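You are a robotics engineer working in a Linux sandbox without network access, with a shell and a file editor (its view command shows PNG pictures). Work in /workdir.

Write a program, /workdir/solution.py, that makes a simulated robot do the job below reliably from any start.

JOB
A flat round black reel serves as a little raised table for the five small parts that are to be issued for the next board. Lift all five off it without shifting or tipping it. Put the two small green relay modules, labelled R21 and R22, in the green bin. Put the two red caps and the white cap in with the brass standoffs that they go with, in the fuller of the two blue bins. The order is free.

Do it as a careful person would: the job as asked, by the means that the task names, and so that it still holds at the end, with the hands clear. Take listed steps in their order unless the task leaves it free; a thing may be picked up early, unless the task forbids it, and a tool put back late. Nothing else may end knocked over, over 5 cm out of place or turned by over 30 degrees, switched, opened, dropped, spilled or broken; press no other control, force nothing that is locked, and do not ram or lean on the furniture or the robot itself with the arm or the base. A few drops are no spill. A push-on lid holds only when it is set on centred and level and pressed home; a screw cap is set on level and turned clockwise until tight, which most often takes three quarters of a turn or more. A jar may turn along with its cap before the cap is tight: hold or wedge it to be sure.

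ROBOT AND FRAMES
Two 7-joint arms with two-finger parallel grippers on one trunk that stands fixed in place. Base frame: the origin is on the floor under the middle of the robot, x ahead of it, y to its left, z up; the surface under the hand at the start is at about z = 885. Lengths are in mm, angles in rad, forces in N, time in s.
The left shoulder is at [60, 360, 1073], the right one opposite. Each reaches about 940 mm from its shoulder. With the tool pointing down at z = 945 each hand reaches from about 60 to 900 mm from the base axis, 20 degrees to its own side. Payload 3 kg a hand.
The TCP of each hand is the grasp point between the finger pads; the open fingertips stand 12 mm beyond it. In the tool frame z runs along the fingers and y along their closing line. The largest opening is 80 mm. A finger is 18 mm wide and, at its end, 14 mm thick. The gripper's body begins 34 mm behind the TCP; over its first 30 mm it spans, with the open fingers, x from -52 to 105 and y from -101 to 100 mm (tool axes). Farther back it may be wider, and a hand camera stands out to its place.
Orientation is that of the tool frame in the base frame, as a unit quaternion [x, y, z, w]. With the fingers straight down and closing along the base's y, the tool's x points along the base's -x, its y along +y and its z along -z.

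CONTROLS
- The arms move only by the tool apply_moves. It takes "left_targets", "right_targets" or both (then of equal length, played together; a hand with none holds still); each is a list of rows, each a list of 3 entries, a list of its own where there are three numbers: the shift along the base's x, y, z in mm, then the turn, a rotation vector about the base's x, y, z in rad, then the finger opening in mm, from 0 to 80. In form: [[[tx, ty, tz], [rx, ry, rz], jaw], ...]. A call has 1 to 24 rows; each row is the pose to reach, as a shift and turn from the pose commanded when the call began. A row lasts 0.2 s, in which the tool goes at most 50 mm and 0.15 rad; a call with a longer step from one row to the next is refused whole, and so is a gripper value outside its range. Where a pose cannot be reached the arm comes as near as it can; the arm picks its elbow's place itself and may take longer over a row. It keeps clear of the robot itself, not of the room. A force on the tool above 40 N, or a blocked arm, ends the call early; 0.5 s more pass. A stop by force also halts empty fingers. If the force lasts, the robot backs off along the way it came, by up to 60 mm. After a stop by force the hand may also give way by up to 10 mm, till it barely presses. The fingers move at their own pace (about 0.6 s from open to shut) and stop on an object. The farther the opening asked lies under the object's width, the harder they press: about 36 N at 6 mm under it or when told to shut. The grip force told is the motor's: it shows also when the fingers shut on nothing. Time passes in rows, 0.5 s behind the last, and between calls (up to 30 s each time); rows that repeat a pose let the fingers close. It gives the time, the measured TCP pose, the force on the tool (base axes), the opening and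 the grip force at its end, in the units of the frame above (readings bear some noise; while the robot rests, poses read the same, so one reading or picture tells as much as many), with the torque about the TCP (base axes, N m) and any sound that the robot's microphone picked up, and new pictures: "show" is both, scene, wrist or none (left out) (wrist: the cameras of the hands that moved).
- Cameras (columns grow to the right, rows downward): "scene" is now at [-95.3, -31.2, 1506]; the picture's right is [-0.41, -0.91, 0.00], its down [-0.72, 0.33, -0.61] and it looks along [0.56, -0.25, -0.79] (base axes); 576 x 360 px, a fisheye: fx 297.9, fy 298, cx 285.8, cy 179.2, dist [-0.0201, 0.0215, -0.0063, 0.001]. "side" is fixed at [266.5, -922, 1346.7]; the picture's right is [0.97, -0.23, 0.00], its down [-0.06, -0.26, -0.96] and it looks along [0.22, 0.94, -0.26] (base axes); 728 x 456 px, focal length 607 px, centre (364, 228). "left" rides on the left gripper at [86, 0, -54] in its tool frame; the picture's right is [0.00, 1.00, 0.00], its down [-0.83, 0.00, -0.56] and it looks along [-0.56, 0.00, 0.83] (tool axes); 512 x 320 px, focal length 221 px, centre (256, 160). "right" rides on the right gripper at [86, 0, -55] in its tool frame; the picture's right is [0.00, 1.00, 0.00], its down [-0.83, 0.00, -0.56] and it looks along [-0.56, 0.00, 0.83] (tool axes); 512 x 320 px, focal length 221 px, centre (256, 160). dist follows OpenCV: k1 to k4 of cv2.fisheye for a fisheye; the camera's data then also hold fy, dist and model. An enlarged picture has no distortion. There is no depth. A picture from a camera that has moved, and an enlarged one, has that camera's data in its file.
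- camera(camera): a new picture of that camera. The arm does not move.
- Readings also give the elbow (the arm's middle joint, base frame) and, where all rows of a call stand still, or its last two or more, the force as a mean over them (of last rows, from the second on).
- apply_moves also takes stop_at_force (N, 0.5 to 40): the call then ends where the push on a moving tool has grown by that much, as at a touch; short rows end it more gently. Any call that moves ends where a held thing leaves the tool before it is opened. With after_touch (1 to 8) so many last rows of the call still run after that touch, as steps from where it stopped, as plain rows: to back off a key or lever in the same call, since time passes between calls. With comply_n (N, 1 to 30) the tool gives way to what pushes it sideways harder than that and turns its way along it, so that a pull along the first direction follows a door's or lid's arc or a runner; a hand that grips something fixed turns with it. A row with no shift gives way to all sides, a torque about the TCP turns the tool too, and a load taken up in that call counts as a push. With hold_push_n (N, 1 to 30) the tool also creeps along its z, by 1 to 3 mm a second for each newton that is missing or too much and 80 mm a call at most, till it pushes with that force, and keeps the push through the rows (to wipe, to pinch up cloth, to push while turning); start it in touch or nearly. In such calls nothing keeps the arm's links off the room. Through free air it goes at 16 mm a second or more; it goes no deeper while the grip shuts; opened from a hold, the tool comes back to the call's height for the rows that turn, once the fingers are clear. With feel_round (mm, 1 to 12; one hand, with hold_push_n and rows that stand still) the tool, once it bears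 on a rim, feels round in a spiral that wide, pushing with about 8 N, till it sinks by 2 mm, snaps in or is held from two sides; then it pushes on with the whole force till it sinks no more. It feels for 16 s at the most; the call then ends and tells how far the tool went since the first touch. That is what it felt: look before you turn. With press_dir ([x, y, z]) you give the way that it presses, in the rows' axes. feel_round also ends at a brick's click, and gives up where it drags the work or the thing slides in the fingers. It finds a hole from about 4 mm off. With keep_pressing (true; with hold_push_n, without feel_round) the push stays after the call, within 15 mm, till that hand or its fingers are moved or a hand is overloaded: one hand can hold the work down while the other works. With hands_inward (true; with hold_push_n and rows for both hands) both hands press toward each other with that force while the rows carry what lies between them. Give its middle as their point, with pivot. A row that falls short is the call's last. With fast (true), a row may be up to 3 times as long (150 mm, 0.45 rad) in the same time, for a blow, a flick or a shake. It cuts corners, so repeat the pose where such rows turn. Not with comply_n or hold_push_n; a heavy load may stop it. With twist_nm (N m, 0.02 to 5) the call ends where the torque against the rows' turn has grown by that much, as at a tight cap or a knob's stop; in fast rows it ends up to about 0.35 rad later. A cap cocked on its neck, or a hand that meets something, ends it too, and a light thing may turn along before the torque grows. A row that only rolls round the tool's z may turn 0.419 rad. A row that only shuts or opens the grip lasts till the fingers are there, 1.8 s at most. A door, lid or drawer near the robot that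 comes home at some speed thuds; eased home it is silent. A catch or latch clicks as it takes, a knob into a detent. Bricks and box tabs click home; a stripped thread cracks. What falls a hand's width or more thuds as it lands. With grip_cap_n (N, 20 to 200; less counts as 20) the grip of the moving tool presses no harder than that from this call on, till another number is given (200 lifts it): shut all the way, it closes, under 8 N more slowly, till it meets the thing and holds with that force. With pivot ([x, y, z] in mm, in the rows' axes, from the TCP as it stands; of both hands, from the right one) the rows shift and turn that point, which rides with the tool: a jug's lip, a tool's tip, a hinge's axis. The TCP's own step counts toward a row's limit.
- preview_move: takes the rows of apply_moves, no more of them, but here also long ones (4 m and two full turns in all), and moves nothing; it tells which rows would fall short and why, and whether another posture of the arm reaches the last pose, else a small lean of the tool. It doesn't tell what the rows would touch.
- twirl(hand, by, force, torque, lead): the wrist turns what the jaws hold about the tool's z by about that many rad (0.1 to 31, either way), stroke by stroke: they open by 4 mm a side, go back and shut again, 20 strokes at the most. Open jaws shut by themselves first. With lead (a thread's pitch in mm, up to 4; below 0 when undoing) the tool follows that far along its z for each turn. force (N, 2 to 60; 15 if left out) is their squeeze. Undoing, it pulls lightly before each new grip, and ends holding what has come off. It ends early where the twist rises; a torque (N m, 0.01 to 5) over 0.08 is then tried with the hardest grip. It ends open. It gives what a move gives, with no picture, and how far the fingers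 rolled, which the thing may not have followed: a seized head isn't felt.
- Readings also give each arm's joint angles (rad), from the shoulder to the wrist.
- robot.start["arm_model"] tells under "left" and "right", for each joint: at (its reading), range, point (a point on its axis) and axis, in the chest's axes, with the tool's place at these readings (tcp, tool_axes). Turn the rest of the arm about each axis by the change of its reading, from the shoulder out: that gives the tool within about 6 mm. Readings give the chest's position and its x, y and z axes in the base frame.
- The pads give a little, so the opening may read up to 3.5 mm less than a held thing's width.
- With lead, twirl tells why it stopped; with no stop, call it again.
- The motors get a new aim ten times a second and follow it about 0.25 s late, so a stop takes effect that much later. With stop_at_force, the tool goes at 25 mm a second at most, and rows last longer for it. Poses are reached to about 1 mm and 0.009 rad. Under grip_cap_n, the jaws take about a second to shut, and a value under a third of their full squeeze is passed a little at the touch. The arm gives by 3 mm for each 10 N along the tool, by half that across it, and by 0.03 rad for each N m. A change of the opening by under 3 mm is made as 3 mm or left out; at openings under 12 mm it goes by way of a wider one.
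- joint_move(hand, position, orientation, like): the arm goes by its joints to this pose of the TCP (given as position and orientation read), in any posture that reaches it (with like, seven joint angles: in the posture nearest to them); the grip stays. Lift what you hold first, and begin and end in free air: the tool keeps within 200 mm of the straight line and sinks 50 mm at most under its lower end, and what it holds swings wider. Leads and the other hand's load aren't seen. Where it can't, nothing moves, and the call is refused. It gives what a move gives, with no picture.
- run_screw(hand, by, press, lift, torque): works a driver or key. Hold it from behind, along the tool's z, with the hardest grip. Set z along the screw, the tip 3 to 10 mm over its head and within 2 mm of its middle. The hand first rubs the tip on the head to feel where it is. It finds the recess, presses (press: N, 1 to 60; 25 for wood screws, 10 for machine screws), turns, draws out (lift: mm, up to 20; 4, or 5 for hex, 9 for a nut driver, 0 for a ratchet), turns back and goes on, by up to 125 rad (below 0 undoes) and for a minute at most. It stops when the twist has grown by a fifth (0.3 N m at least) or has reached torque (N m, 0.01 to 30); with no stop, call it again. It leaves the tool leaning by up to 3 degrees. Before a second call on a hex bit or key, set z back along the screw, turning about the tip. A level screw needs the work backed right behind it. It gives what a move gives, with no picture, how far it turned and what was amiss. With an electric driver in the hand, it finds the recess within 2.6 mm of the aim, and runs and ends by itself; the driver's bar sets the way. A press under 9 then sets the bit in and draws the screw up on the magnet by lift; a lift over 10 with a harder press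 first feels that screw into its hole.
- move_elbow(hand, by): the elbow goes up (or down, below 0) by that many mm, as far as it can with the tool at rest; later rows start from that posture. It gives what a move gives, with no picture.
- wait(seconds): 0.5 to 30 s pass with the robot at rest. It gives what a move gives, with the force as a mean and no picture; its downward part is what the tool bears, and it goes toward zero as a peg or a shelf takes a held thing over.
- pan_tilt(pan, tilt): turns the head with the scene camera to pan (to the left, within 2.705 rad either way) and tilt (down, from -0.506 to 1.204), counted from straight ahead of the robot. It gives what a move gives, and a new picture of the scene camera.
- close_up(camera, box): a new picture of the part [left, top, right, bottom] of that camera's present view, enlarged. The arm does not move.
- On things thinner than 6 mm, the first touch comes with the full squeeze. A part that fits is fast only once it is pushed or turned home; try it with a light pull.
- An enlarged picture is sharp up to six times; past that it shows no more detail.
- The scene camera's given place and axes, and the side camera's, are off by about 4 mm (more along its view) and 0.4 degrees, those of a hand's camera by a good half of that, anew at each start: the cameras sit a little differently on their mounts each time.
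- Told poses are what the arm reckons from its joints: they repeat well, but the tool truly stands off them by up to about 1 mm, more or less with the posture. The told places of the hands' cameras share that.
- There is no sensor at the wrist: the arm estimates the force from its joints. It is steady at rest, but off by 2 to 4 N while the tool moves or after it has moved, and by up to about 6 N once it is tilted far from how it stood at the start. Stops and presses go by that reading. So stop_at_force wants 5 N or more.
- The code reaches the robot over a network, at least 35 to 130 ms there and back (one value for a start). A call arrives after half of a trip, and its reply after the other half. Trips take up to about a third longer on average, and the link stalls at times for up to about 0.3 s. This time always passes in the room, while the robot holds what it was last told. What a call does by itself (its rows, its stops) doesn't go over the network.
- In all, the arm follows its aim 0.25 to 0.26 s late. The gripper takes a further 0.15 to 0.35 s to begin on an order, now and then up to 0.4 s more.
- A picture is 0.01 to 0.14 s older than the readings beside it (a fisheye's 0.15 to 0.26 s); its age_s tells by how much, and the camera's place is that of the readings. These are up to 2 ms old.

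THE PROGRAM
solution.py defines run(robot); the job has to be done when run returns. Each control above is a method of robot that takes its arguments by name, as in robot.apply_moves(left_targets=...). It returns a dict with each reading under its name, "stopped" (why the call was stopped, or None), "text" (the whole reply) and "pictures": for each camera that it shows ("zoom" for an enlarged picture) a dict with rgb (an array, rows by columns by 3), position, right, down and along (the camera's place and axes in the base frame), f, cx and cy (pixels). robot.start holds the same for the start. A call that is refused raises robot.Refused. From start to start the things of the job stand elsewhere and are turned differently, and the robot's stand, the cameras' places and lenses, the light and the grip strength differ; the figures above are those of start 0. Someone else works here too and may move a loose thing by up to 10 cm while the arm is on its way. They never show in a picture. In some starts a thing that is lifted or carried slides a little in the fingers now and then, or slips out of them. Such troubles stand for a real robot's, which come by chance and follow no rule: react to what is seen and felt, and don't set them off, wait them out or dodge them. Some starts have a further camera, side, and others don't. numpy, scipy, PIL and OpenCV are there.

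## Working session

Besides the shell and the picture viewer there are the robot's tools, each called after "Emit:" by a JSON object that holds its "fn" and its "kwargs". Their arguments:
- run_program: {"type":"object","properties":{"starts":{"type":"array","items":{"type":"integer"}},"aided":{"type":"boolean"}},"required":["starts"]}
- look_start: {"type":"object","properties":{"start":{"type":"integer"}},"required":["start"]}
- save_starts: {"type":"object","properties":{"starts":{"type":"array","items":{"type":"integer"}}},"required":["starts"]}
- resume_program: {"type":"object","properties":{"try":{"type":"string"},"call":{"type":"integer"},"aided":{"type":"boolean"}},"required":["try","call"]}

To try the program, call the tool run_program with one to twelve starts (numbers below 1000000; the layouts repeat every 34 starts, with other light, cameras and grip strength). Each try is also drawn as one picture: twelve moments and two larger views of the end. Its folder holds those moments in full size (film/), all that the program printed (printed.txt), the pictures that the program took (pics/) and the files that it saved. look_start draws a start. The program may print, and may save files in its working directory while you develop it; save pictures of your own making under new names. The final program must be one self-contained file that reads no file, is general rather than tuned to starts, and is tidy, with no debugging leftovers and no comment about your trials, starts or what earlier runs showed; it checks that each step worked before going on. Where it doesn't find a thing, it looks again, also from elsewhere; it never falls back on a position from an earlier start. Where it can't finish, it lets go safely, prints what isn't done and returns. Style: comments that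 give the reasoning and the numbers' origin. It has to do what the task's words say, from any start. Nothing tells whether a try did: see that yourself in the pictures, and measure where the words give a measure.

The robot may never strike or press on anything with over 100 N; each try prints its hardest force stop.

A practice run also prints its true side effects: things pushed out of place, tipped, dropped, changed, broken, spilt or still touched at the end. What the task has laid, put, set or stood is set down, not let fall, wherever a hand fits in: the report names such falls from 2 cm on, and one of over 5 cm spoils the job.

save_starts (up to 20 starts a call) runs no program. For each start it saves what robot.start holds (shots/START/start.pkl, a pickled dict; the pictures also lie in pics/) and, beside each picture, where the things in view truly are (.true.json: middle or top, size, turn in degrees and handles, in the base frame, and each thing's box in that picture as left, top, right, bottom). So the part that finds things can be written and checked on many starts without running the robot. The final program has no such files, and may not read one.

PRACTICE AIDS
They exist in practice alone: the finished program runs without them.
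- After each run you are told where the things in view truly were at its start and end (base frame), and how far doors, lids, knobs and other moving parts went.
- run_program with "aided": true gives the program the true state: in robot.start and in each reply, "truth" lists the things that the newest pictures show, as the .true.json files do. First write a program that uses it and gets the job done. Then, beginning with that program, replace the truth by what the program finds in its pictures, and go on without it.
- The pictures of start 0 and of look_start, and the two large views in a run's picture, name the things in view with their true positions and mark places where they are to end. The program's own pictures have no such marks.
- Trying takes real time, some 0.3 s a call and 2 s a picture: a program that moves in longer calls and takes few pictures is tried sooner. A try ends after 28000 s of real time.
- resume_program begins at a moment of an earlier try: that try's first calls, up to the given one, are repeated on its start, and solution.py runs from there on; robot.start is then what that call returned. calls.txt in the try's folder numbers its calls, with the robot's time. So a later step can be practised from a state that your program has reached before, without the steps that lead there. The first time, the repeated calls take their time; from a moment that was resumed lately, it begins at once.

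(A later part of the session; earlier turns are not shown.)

```bash
cd /workdir && ls && wc -l src/* && cat build.sh && cat src/a_geom.py src/b_view.py
```

```text
__pycache__
build.sh
dev
pics
runs
shots
solution.py
src
start0
   93 src/a_geom.py
  205 src/b_view.py
   82 src/c_find.py
  139 src/d_arm.py
  128 src/e_plan.py
  314 src/f_job.py
   58 src/z_dbg.py
 1019 total
#!/bin/bash
cd /workdir; cat src/[a-y]_*.py > solution.py; [ "$1" = dbg ] && cat src/z_dbg.py >> solution.py; python3 -m py_compile solution.py; wc -l solution.py
"""Clears five small parts off a reel: relay modules to the green bin, caps to the fuller blue bin.

Every thing has a small model of coloured convex solids, whose outline is fitted to the colour
edges in the pictures. The reel tips under a push that the arm cannot feel, so each grip and each
set-down is chosen by its computed clearance, and checked in a last picture from close by.
Lengths are in mm and angles in rad; a pose is a 4 x 4 matrix in the base frame.
"""
import itertools

import cv2
import numpy as np
from scipy.spatial.transform import Rotation

BENCH = 885.0                   # height of the bench, from the task
UP = np.array([0.0, 0.0, 1.0])
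SHOULDER = {'left': np.array([60.0, 360.0]), 'right': np.array([60.0, -360.0])}


class Trouble(Exception):
    """A step did not work out; the caller looks again or gives up."""


# ---------------------------------------------------------------- geometry

def turned(rotvec):
    return Rotation.from_rotvec(rotvec).as_matrix()


def frame(place, axes=np.eye(3)):
    pose = np.eye(4)
    pose[:3, :3], pose[:3, 3] = axes, place
    return pose


def level(x, y, z, yaw=0.0):
    return frame([x, y, z], turned(yaw * UP))


def carry(pose, points):
    return np.asarray(points, float) @ pose[:3, :3].T + pose[:3, 3]


def raised(pose, by):
    return frame(by * UP) @ pose


def heading(pose):
    return np.arctan2(pose[1, 0], pose[0, 0])


def apart(a, b):
    """Level distance between two poses."""
    return np.linalg.norm(a[:2, 3] - b[:2, 3])


def box(xs, ys, zs):
    return np.array(list(itertools.product(xs, ys, zs)), float)


def drum(radius, zs, x=0.0, y=0.0, corners=16):
    angles = np.arange(corners) * 2 * np.pi / corners
    return np.array([[x + radius * np.cos(a), y + radius * np.sin(a), z] for a in angles for z in zs])


# ---------------------------------------------------------------- models
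# Sizes were triangulated from enlarged hand camera pictures. Each origin is the middle of the
# thing's foot, but the reel's is the middle of its top. Solids are listed from the bottom up.

REEL_RADIUS, REEL_HEIGHT = 89.0, 80.0
REEL = [('dark', drum(REEL_RADIUS, (-13, 0), corners=40))]

RELAY = np.array([14.0, 3.1, 17.6])                          # middle of the relay's top
MODULE = [('green', box((-40, 40), (-26, 26), (0, 1.6))),               # board
          ('white', box((17.5, 37.6), (-20, -9), (1.6,))),              # its label
          ('blue', box((4.6, 23.5), (-4.5, 10.7), (1.6, 17.6))),        # relay
          ('white', box((6, 22), (-0.7, 7.3), (17.6,))),                # its label
          (None, drum(4.3, (1.6, 16), -26, 10.4, 8)),                   # capacitor
          ('green', box((-27.5, -7.7), (-23.7, -10), (1.6, 23.7)))]     # terminal block


def cap_model(colour):
    return [(colour, drum(9, (0, 12))), (colour, drum(5, (12, 18)))]


def bin_model(colour):
    """A bin's x runs from its low front to its high back, whose rim has a flange."""
    body = np.vstack([box((-80,), (-48, 48), (0, 32.5)), box((-21.5,), (-48, 48), (44,)),
                      box((75,), (-48, 48), (0, 44))])
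    return [(colour, body), (colour, box((-21.5, 83), (-52.7, 52.7), (41.5, 44)))]


MODELS = {'reel': REEL, 'module': MODULE, 'red cap': cap_model('red'), 'white cap': cap_model('white'),
          'green bin': bin_model('green'), 'blue bin': bin_model('blue')}


# ---------------------------------------------------------------- pictures

def ramp(values, low, high):
    return np.clip((values - low) / (high - low), 0, 1).astype(np.float32)


def sample(image, pixels):
    """The image at these (column, row) places; 0 outside of it."""
    flat = np.asarray(pixels, np.float32).reshape(len(pixels), -1, 2)
    values = cv2.remap(image, flat[..., 0], flat[..., 1], cv2.INTER_LINEAR)
    return values.reshape(np.shape(pixels)[:-1] + image.shape[2:])


class View:
    """A picture with its camera, and a map from 0 to 1 for each colour of interest."""

    def __init__(self, picture, shift=np.zeros(3), covers=()):
        self.picture = picture
        self.axes = np.array([picture['right'], picture['down'], picture['along']], float)
        self.eye = np.array(picture['position'], float) + shift
        self.focal = np.array([picture['f'], picture.get('fy') or picture['f']], float)
        self.centre = np.array([picture['cx'], picture['cy']]) - 0.5     # told from the first pixel's corner
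        self.size = np.array(picture['rgb'].shape[1::-1])
        self.covers = list(covers)                  # convex solids that hide what lies behind them

        # Colour cast and exposure differ, so the bright greys (mostly bench) are scaled to 1.
        rgb = cv2.GaussianBlur(picture['rgb'].astype(np.float32), (0, 0), 0.7)
        top, bottom = rgb.max(2), rgb.min(2)
        grey = bottom > 0.65 * top
        bright = grey & (top >= np.percentile(top[grey] if grey.any() else top, 70))
        self.rgb = rgb / np.maximum(np.median(rgb[bright], axis=0) if bright.any() else 0, 130)
        r, g, b = cv2.split(self.rgb.astype(np.float32))
        # Ratios hold in the shade too; the 0.3 keeps the grain of black things from counting.
        # Orange cords and brass have more green than blue, the red caps have not.
        self.maps = {'green': ramp((g - np.maximum(r, b)) / (g + 0.3), 0.04, 0.34),
                     'blue': ramp((b - np.maximum(r, g)) / (b + 0.3), 0.08, 0.46),
                     'red': ramp((r - g - 3 * np.maximum(g - b, 0)) / (r + 0.3), 0.12, 0.52),
                     'brass': ramp((np.minimum(r, g) - b) / (r + 0.3), 0.05, 0.2),
                     'white': ramp(self.rgb.min(2), 0.3, 1.0)}
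        # Green counts as half dark: it may be a module on the reel as well as the bin beside it.
        self.maps['dark'] = ramp(self.rgb.min(2), 0.85, 0.3) * (1 - 0.6 * self.maps['green'])

    def project(self, points):
        local = (np.asarray(points, float) - self.eye) @ self.axes.T
        across, depth = local[..., :2], local[..., 2:]
        if self.picture.get('model') != 'fisheye':
            return self.centre + self.focal * across / np.maximum(depth, 1.0)
        radius = np.maximum(np.linalg.norm(across, axis=-1, keepdims=True), 1e-9)
        angle = np.arctan2(radius, depth)
        bent = angle * np.polyval([*self.picture['dist'][::-1], 1], angle ** 2)
        return self.centre + self.focal * across * bent / radius

    def scale(self, point):
        """Pixels to the mm at this point."""
        return self.focal[0] / max(np.linalg.norm(point - self.eye), 1.0)

    def shows(self, pixels, margin=3):
        """Which pixels lie in the picture and behind none of the covers."""
        seen = np.all((pixels >= margin) & (pixels < self.size - margin), axis=-1)
        for cover in self.covers:
            seen &= Hull(self.project(cover)).outside(pixels) > margin
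        return seen

    def colour_at(self, colour, points):
        return sample(self.maps[colour], self.project(points))


class Hull:
    """The convex outline of some pixels."""

    def __init__(self, pixels):
        self.order = cv2.convexHull(pixels.astype(np.float32), returnPoints=False).ravel()
        self.corners = pixels[self.order]
        sides = np.roll(self.corners, -1, 0) - self.corners
        self.lengths = np.maximum(np.linalg.norm(sides, axis=1), 1e-6)
        self.normals = sides[:, ::-1] * [1, -1] / self.lengths[:, None]         # outward

    def outside(self, pixels):
        """About how far each pixel lies outside; below 0 inside."""
        return (pixels @ self.normals.T - np.sum(self.corners * self.normals, 1)).max(-1)


def outline(view, model, pose):
    """Yields the colour edges that the model shows: colour, points on them, outward picture normals."""
    from_above = (view.eye - pose[:3, 3]) @ pose[:3, 2] > 0
    solids = [(colour, carry(pose, points)) for colour, points in model[::1 if from_above else -1]]
    hulls = [Hull(view.project(points)) for _, points in solids]
    spacing = max(3.0, max(hull.lengths.sum() for hull in hulls) / 120)
    for i, ((colour, points), hull) in enumerate(zip(solids, hulls)):
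        if colour is None:
            continue
        ends = np.cumsum(hull.lengths)
        along = np.arange(spacing / 2, ends[-1], spacing)
        side = np.searchsorted(ends, along)
        ring = points[hull.order]
        share = ((ends[side] - along) / hull.lengths[side])[:, None]
        spots = ring[side] * share + np.roll(ring, -1, 0)[side] * (1 - share)
        pixels = view.project(spots)
        seen = np.ones(len(spots), bool)
        for j, (other, _) in enumerate(solids):
            if j != i and (j > i or other == colour):       # hidden, or no change of colour there
                seen &= hulls[j].outside(pixels) > -0.3
        if seen.any():
            yield colour, spots[seen], hull.normals[side[seen]]


def edge_offsets(image, pixels, normals, reach):
    """How far out along each normal the map falls most clearly, and by how much it falls there."""
    steps = np.arange(-np.ceil(reach) - 2.5, np.ceil(reach) + 2.6, 0.5)
    profile = sample(image, pixels[:, None] + normals[:, None] * steps[:, None])
    fall = (profile[:, :-10] + profile[:, 2:-8] - profile[:, 8:-2] - profile[:, 10:]) / 2
    steps = steps[5:-5]
    best = np.argmax(fall * np.exp(-0.5 * (steps / reach) ** 2), axis=1)
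    height = fall[np.arange(len(best)), best]
    crest = np.maximum(fall - 0.7 * height[:, None], 0) * (np.abs(steps - steps[best, None]) <= 2.5)
    return crest @ steps / np.maximum(crest.sum(1), 1e-6), height


class Thing:
    """A thing as last seen. Its support is the share of its outline that the pictures bore out."""

    def __init__(self, kind, pose, support=0.0):
        self.kind, self.pose, self.support = kind, pose, support

    @property
    def place(self):
        return self.pose[:3, 3]

    def solids(self):
        return [carry(self.pose, points) for _, points in MODELS[self.kind]]


# How far a fit may stray from its first guess: along x, y, z, then about them.
UPRIGHT = np.array([30, 30, 0.01, 1e-4, 1e-4, 0.5])
ANY_HEIGHT = np.array([30, 30, 30, 1e-4, 1e-4, 0.5])
ANY_WAY = np.array([30, 30, 30, 0.4, 0.4, 0.5])


def fit(views, kind, pose, reach, freedom=UPRIGHT, ground=None):
    """Pulls a model onto its edges in the views, from up to `reach` away (robust Gauss-Newton).

    Edges in the colour of the ground that the thing lies on don't show, and are left out.
    """
    model = [(None if colour == ground else colour, points) for colour, points in MODELS[kind]]
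    strayed = np.zeros(6)
    for span in [*np.geomspace(max(reach, 2.0), 2.0, 6), None]:
        rows, misses, weights, hits, shown = [], [], [], [], []
        for view in views:
            scale = view.scale(pose[:3, 3])
            for colour, spots, normals in outline(view, model, pose):
                pixels = view.project(spots)
                width = max(3.0, (span or 3.0) * scale)
                miss, height = edge_offsets(view.maps[colour], pixels, normals, width)
                slope = np.stack([np.sum((view.project(spots + axis) - pixels) * normals, 1)
                                  for axis in np.eye(3)], 1)
                rows.append(np.hstack([slope, np.cross(spots - pose[:3, 3], slope)]) / width)
                misses.append(miss / width)
                shown.append(view.shows(pixels))
                weights.append(shown[-1] * ramp(height, 0.1, 0.3))
                hits.append(shown[-1] & (height > 0.15) & (np.abs(miss) < max(1.5, 1.2 * scale)))
        if sum(map(np.sum, shown)) < 8:
            return Thing(kind, pose)
        if span is None:                            # a glimpse of under 40 % can't bear a thing out in full
            shown = np.concatenate(shown)
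            return Thing(kind, pose, np.concatenate(hits).sum() / max(shown.sum(), 0.4 * len(shown)))
        rows, misses, weights = np.vstack(rows), np.concatenate(misses), np.concatenate(weights)
        step, stiffness = np.zeros(6), np.diag(freedom ** -2.0)
        for _ in range(5):
            weighted = rows.T * (4 * weights / (1 + ((misses - rows @ step) / 0.3) ** 2))
            step = np.linalg.solve(weighted @ rows + stiffness, weighted @ misses - stiffness @ strayed)
        strayed += step
        pose = frame(pose[:3, 3] + step[:3], turned(step[3:]) @ pose[:3, :3])


def finger_shift(picture, tool, opening):
    """Where a hand camera truly sits against its told place, in tool axes; None if not seen.

    The dark pads meet the light fingers in a V, which shows the same against any background.
    """
    view = View(picture)
    light = view.rgb.mean(2).astype(np.float32)
    share = np.linspace(0.2, 0.85, 10)[:, None]
    spots, normals = [], []
    for side, arm in itertools.product((-1, 1), ([0, 0, 14.0], [-17.0, 0, 0])):
        line = carry(tool, [10.9, side * (opening / 2 + 8.3), -5.45] + share * arm)
        way = np.diff(view.project(line[[0, -1]]), axis=0)[0]
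        normal = way[::-1] * [1, -1] / np.linalg.norm(way)
        spots.append(line)
        normals.append(np.tile(normal * np.sign(normal[0] * side), (len(line), 1)))
    spots, normals = np.vstack(spots), np.vstack(normals)

    def contrast(shifts):
        pixels = view.project(spots - (shifts @ tool[:3, :3].T)[:, None])
        rise = sample(light, pixels + 1.2 * normals) - sample(light, pixels - 1.2 * normals)
        return np.prod(np.maximum(rise.reshape(len(shifts), 4, -1).mean(2), 0), 1) ** 0.25

    shift = np.zeros(3)
    for span, step in ((11, 0.8), (1.0, 0.125)):        # the mount is off by some mm, most along the view
        ticks = np.arange(-span, span + 0.01, step)
        shifts = shift + box(ticks, ticks, ticks)
        scores = contrast(shifts)
        shift = shifts[scores.argmax()]
    return shift if scores.max() > 0.06 else None
```

```bash
cd /workdir && cat src/c_find.py src/d_arm.py src/e_plan.py
```

```text
# ---------------------------------------------------------------- finding things

def patches(view, colour, middle, extent, shape, limit, least=0.2):
    """Where a level patch of this colour stands out from its surroundings: (pose, by how much).

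    The search covers `extent` to each side of `middle`, at that height. The patch's shape is a
    rectangle of half sides a and b, grown by a radius.
    """
    a, b, radius = shape
    step = np.clip((b + radius) / 8, 1.5, 4)
    band = 3 * step
    ticks = np.arange(-extent - a - radius - 2 * band, extent + a + radius + 2 * band, step)
    points = middle + np.dstack([*np.meshgrid(ticks, ticks, indexing='ij'), np.zeros((len(ticks),) * 2)])
    chart = view.colour_at(colour, points)
    half = int((np.hypot(a, b) + radius + 2 * band) / step) + 1
    x, y = step * np.mgrid[-half:half + 1, -half:half + 1]
    yaws = np.arange(0, np.pi, np.pi / 18) if a else np.zeros(1)
    scores = []
    for c, s in zip(np.cos(yaws), np.sin(yaws)):
        out = np.hypot(np.maximum(abs(c * x + s * y) - a, 0), np.maximum(abs(c * y - s * x) - b, 0)) - radius
        inside, around = out <= 0, (out > band) & (out <= 2 * band)
        scores.append(cv2.filter2D(chart, -1, inside / inside.sum() - around / around.sum()))
    score, turn = np.max(scores, 0), np.argmax(scores, 0)
    score[np.abs(points - middle).max(2) > extent] = 0
    poses = []
    while len(poses) < limit and score.max() > least:
        at = np.unravel_index(score.argmax(), score.shape)
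        poses.append((level(*points[at], yaws[turn[at]]), score[at]))
        score[np.linalg.norm(points - points[at], axis=2) < 1.6 * (b + radius)] = 0
    return poses


# Colour, patch, the patch's height over the thing's origin and that origin's over the bench.
# The blue bins stand on a low plinth; their height and the reel's are measured afterwards.
FIXTURES = {'reel': ('dark', (0, 0, 84), 0, REEL_HEIGHT),
            'green bin': ('green', (70, 42, 8), 30, 0),
            'blue bin': ('blue', (70, 42, 8), 35, 28)}


def distinct(things, gap):
    """The best supported of those things that are at least `gap` apart."""
    kept = []
    for thing in sorted(things, key=lambda t: -t.support):
        if all(apart(thing.pose, other.pose) > gap for other in kept):
            kept.append(thing)
    return kept


def find_fixtures(views, kind, middle, extent):
    """The reel or the bins near `middle`, likeliest first. With two views their height is measured."""
    colour, shape, above, height = FIXTURES[kind]
    freedom = ANY_HEIGHT if len(views) > 1 else UPRIGHT
    middle = np.array([*middle[:2], BENCH + height + above])
    likeness = {}
    for guess, contrast in patches(views[0], colour, middle, extent, shape, 3 + int(extent / 60)):
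        ways = [fit(views, kind, guess @ level(0, 0, -above, turn), 25, freedom) for turn in (0, np.pi)]
        thing = max((fit(views, kind, way.pose, 8, freedom) for way in ways), key=lambda t: t.support)
        if thing.support > 0.55:                    # green boards have a bin's size, but not its plain colour
            likeness[thing] = thing.support * contrast
    return sorted(distinct(likeness, 90), key=likeness.get, reverse=True)


def find_parts(views, kind, middle, extent, ground=None):
    """The parts of a kind that stand upright at the height of `middle`, within `extent` of it."""
    found = []
    if kind == 'module':
        for seed, _ in patches(views[0], 'blue', middle + 13 * UP, extent + 15, (0, 0, 9), 4, 0.15):
            for yaw in np.arange(12) * np.pi / 6:
                guess = seed @ level(0, 0, -13, yaw) @ frame(-RELAY * [1, 1, 0])
                found.append(fit(views, kind, guess, 9, ground=ground))
        return [part for part in distinct(found, 45) if part.support > 0.5]
    for seed, _ in patches(views[0], kind.split()[0], middle + 9 * UP, extent, (0, 0, 8), 8):
        found.append(fit(views, kind, raised(seed, -9), 5))
    return [part for part in distinct(found, 15) if part.support > 0.6]


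def brass_share(view, container):
    """The share of a bin's floor that brass covers."""
    floor = box(np.arange(-70, 71, 2), np.arange(-42, 43, 2), (15,))
    return view.colour_at('brass', carry(container.pose, floor)).mean()


# ---------------------------------------------------------------- arms

DOWN = np.diag([-1.0, 1.0, -1.0])           # tool axes with the fingers down and the camera toward the robot
HAND_EYE = np.array([85.6, 0.0, -55.2])     # the hand camera in tool axes, from the task
FINGERTIP = 12.0


def pointing(place, yaw, lean=0.0):
    """A tool pose. Leaning lifts the camera's side; at 0.59 the camera looks straight down."""
    return frame(place, turned(yaw * UP) @ turned([0, lean, 0]) @ DOWN)


def finger_solids(opening):
    """Tip and root of each finger in tool axes; the root is cranked outward, 26 mm in all."""
    solids = []
    for side in (-1, 1):
        def slab(z, inner, outer):
            return box((-10, 10), side * (opening / 2 + np.array([inner, outer])), (z,))
        solids += [np.vstack([slab(FINGERTIP, 0, 14), slab(-6, 0, 14)]),
                   np.vstack([slab(-6, 0, 14), slab(-21, 12, 26), slab(-34, 12, 26)])]
    return solids


class Arm:
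    def __init__(self, robot, side):
        self.robot, self.side = robot, side
        self.shoulder = SHOULDER[side]
        self.eye_shifts = []
        self.read(robot.start)
        self.aim, self.jaw = self.pose, 80.0
        self.yaw = self.unwound(self.pose)[3]
        if side in robot.start['pictures']:
            self.calibrate(robot.start['pictures'][side])

    def read(self, reply):
        self.pose = frame(reply[self.side + '_position'],
                          Rotation.from_quat(reply[self.side + '_orientation']).as_matrix())
        self.opening = reply[self.side + '_grip_width']

    def bearing(self, pose):
        return np.arctan2(*(pose[:2, 3] - self.shoulder)[::-1])

    def middle_yaw(self, pose):
        """The yaw at which the last wrist joint is mid-range; it turns 2.9 rad either way."""
        return self.bearing(pose) + (0.95 if self.side == 'right' else -0.95)

    def unwound(self, pose, near=None):
        """A pose as x, y, z, yaw and a level tilt vector; the yaw lies within pi of `near`."""
        axis = np.cross(-UP, pose[:3, 2])
        tilt = axis / max(np.linalg.norm(axis), 1e-9) * np.arccos(np.clip(-pose[2, 2], -1, 1))
        near = self.middle_yaw(pose) if near is None else near
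        yaw = heading(turned(-tilt) @ pose[:3, :3] @ DOWN)
        return np.array([*pose[:3, 3], near + (yaw - near + np.pi) % (2 * np.pi) - np.pi, *tilt[:2]])

    def strain(self, pose):
        """0 for an easy pose, about 1 at the limits of the reach or of the wrist's turn.

        The wrist lies 207 mm behind the TCP and 88 mm aside, at most 719 mm from the shoulder.
        """
        behind = pose[:3, 3] - 207 * pose[:3, 2] - [*self.shoulder, 1073]
        along = behind @ pose[:3, 2]
        stretch = np.hypot(np.linalg.norm(behind - along * pose[:3, 2]) - 88, along)
        twist = abs(self.unwound(pose)[3] - self.middle_yaw(pose))
        return max(0, (stretch - 690) / 25, (290 - stretch) / 70, (twist - 2.5) / 0.8)

    def base(self):
        """Rows count from the commanded pose. The measured one, when near it, also takes out the sag."""
        return self.pose if np.linalg.norm(self.pose[:3, 3] - self.aim[:3, 3]) < 4 else self.aim

    def path(self, poses, step, turn):
        """Unwound poses along straight legs. Small corrections never spin the wrist the long way round."""
        states = [self.unwound(self.base(), self.yaw)]
        for pose in poses:
            start = states[-1]
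            goal = self.unwound(pose, start[3])
            if np.linalg.norm(goal[:2] - start[:2]) > 40 or abs(goal[3] - start[3]) > 0.3:
                goal = self.unwound(pose)
            way = goal - start
            count = max(np.linalg.norm(way[:3]) / step, (abs(way[3]) + np.linalg.norm(way[4:])) / turn, 1)
            states += list(np.linspace(start, goal, int(np.ceil(count)) + 1)[1:])
        return states[1:]

    def rows(self, states):
        base = self.base()
        return [[(state[:3] - base[:3, 3]).tolist(),
                 Rotation.from_matrix(turned([*state[4:], 0]) @ turned(state[3] * UP) @ DOWN
                                      @ base[:3, :3].T).as_rotvec().tolist(), self.jaw] for state in states]

    def can_follow(self, poses):
        try:
            reply = self.robot.preview_move(**{self.side + '_targets': self.rows(self.path(poses, 600, 1.2))})
        except self.robot.Refused:
            return False
        return 'fall short' not in reply['text']

    def follow(self, poses, step=42.0, **options):
        """Goes through the poses and tells why it was stopped, or None."""
        states = self.path(poses, step, 0.12)
        states.append(states[-1])                   # a still row lets the hand settle for a picture
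        for first in range(0, len(states), 22):
            part = states[first:first + 22]
            rows = self.rows(part)
            reply = self.robot.apply_moves(**{self.side + '_targets': rows}, **options)
            self.read(reply)
            if reply['stopped']:
                self.aim = self.pose
                nearest = min(part, key=lambda s: np.abs((self.unwound(self.pose, s[3]) - s) * ([1] * 3 + [100] * 3)).sum())
                self.yaw = nearest[3]
                return reply['stopped']
            self.aim = frame(self.aim[:3, 3] + rows[-1][0], turned(rows[-1][1]) @ self.aim[:3, :3])
            self.yaw = part[-1][3]
        return None

    def grip(self, jaw):
        self.jaw = float(jaw)
        still = [[0.0] * 3, [0.0] * 3, self.jaw]
        self.read(self.robot.apply_moves(**{self.side + '_targets': [still] * 2}))
        return self.opening

    def calibrate(self, picture):
        if len(self.eye_shifts) < 3 and self.opening > 75:
            shift = finger_shift(picture, self.pose, self.opening)
            self.eye_shifts += [] if shift is None else [shift]

    def view(self, covers=()):
        picture = self.robot.camera(camera=self.side)['pictures'][self.side]
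        self.calibrate(picture)
        shift = self.pose[:3, :3] @ np.median(self.eye_shifts or [np.zeros(3)], axis=0)
        fingers = [carry(self.pose, solid) for solid in finger_solids(self.opening)]
        return View(picture, shift, [*fingers, *covers])


def vantage(point, yaw, lean, distance, lowest):
    """A tool pose whose camera has the point 13 degrees above its axis, clear of the fingers."""
    pose = pointing(point, yaw, lean) @ frame(-HAND_EYE)
    away = pose[:3, :3] @ [0.735, 0.0, -0.678]
    return frame(away * max(distance, (lowest - pose[2, 3]) / away[2])) @ pose


# ---------------------------------------------------------------- clearances

ROOMY = 7.0                     # a clearance beyond this is no better; places are known to about 1.5
BIN_FLOOR, BIN_RIM = 3.0, 44.0
BIN_FRONT, BIN_BACK, BIN_SIDE = -77.0, 72.5, 46.5           # the inner faces of a bin's walls
BIN_WALLS = [box((BIN_BACK, 83), (-53, 53), (BIN_RIM,)), box((-80, BIN_FRONT), (-49, 49), (32.5,)),
             *(box((-45, 83), (side * BIN_SIDE, side * 53), (BIN_RIM,)) for side in (-1, 1)),
             *(box((-80, -45), (side * BIN_SIDE, side * 49), (39.5,)) for side in (-1, 1))]
BOARD = box(np.linspace(-40, 40, 17), np.linspace(-26, 26, 11), (0,))
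# The hand behind its fingers: the long body, the round wrist flange and the camera's bracket.
HAND = np.vstack([box((-19, -6, 6, 19), np.linspace(-101, 101, 26), (-34,)),
                  box((-32, 32), np.linspace(-101, 101, 26), (-43, -65, -90)),
                  box(np.linspace(-32, 32, 9), (-101, 101), (-43, -65, -90)),
                  drum(52, np.arange(-45, -130, -12), corners=48), drum(42, (-45,), corners=32),
                  box(np.linspace(33, 105, 10), np.linspace(-25, 25, 7), (-34, -64))])


def hand_points(opening):
    """Points on the hand's surface in tool axes, 4 to 8 mm apart."""
    fingers = [box(np.linspace(-9, 9, 5), side * (opening / 2 + np.linspace(crank, 14 + crank, 4)), (z,))
               for side in (-1, 1) for z in np.arange(FINGERTIP, -34, -3)
               for crank in [np.interp(-z, (6, 21), (0, 12))]]
    return np.vstack([*fingers, HAND])


def columns(things):
    """What the hand must keep off, as (outline from above, top): it comes and goes vertically."""
    solids = []
    for thing in things:
        if thing.kind == 'reel':                    # 5 mm wider than it is, since a graze would tip it
            solids.append(carry(thing.pose, drum(REEL_RADIUS + 5, (0,), corners=32)))
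        elif thing.kind.endswith('bin'):
            solids += [carry(thing.pose, wall) for wall in BIN_WALLS]
        else:
            solids += [solid for solid in thing.solids() if len(solid) > 4]     # all but the flat labels
    return [(Hull(solid[:, :2]), solid[:, 2].max()) for solid in solids]


def clearance(points, obstacles):
    """The least gap between points and columns. Heights are known better, so they count double."""
    room = ROOMY
    for hull, top in obstacles:
        low = points[points[:, 2] < top + ROOMY / 2]
        if len(low):
            room = min(room, np.maximum(hull.outside(low[:, :2]), 2 * (low[:, 2] - top)).min())
    return room


def is_inside(part, container):
    middle = carry(part.pose, [0, 0, 9])
    x, y, z = carry(np.linalg.inv(container.pose), middle)
    return BIN_FRONT < x < BIN_BACK and abs(y) < BIN_SIDE and z < BIN_RIM + 3


class Grip:
    """A way to hold a part: the tool's pose in the part's frame, the width there, and its drawback."""

    def __init__(self, pose, width, cost):
        self.pose, self.width, self.cost = pose, width, cost
        self.wide, self.loose = width + 12, width + 6       # openings to come in and to let go


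def grips(part):
    """The fingertips stay 3 mm over the board or the ground."""
    def height(lean):
        return 3 + FINGERTIP * np.cos(lean) + 9 * abs(np.sin(lean))

    if part.kind == 'module':
        # By the relay: the 1.6 mm board can't be pinched without touching the reel. Closing along
        # the board's length, the fingers move 2 mm aside to pass the terminal block.
        return [Grip(pointing([RELAY[0], RELAY[1] + 2 * (quarter % 2), 1.6 + height(lean)], quarter * np.pi / 2, lean),
                     (15.2, 18.9)[quarter % 2], 0.7 * (quarter % 2) + 6 * abs(lean))
                for quarter in range(4) for lean in (0, 0.25, -0.25)]
    ground = np.vstack(part.solids())[:, 2].min()
    middle = carry(part.pose, [0, 0, 7])
    return [Grip(np.linalg.inv(part.pose) @ pointing([*middle[:2], ground + 0.5 + height(lean)], yaw, lean),
                 18.0, 6 * abs(lean))
            for yaw in np.arange(24) * np.pi / 12 for lean in (0,)]


def module_spots(container, grip, obstacles, leave_room):
    """Yields (merit, tool pose) for setting a module down in a bin.

    Two modules fit side by side across the bin. Where the hand has no room to go all the way down,
    it may let go a little higher; 28 mm is on top of the other module.
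    """
    hand, hold = hand_points(grip.loose), grip.pose
    for quarter in range(4):
        length, sideways = ((40, (-10, 0, 10)), (26, (-3, 0, 3)))[quarter % 2]
        for x, y in itertools.product(np.arange(BIN_FRONT + length + 4, BIN_BACK - length - 3, 4), sideways):
            left = max(x - length - BIN_FRONT, BIN_BACK - x - length)
            for lift in (0, 6, 12, 28):
                spot = container.pose @ level(x, y, BIN_FLOOR + lift, quarter * np.pi / 2)
                room = clearance(carry(spot, BOARD), obstacles)
                if room > 3:
                    room = min(room, clearance(carry(spot @ hold, hand), obstacles))
                if room > 3:
                    yield room - 0.4 * lift - 0.3 * leave_room * max(0, 85 - left), spot @ hold
                    break


def cap_spots(arm, container, grip, obstacles, view):
    """Yields (merit, tool pose) for setting a cap down in a bin, as deep as the hand can go.

    The bin is far, so the hand leans outward as little as will reach. The heap of standoffs, about
    25 mm high where it is dense, ends the way down early; best is a low stop with no drop left.
    """
    hand = np.vstack([hand_points(grip.loose), drum(9, (15.5, 0), corners=8)])
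    under_cap, under_fingers = box((-6, 0, 6), (-6, 0, 6), (0,)), box((-8, 0, 8), np.linspace(-26, 26, 9), (0,))
    for x, y, swing in itertools.product(np.arange(-55, 56, 10), np.arange(-24, 25, 12), (-0.35, 0, 0.35)):
        spot = container.pose @ level(x, y, BIN_FLOOR + 16)
        yaw = arm.bearing(spot) + np.pi + swing
        for lean in np.arange(0, 0.8, 0.05):
            tool = pointing(spot[:3, 3], yaw, lean)
            if arm.strain(raised(tool, 55)) < 0.5:
                break
        else:
            continue
        lift = next((lift for lift in range(0, 31, 3)
                     if clearance(carry(raised(tool, lift), hand), obstacles) > 5), None)
        if lift is not None:
            flat = level(*spot[:3, 3], yaw)
            bed, heap = (np.minimum(40 * view.colour_at('brass', carry(flat, patch)).mean(), 25)
                         for patch in (under_cap, under_fingers))
            stop = max(lift, bed, heap)
            yield ROOMY - 0.1 * stop - 0.15 * (stop - bed) - abs(swing), raised(tool, lift)
```

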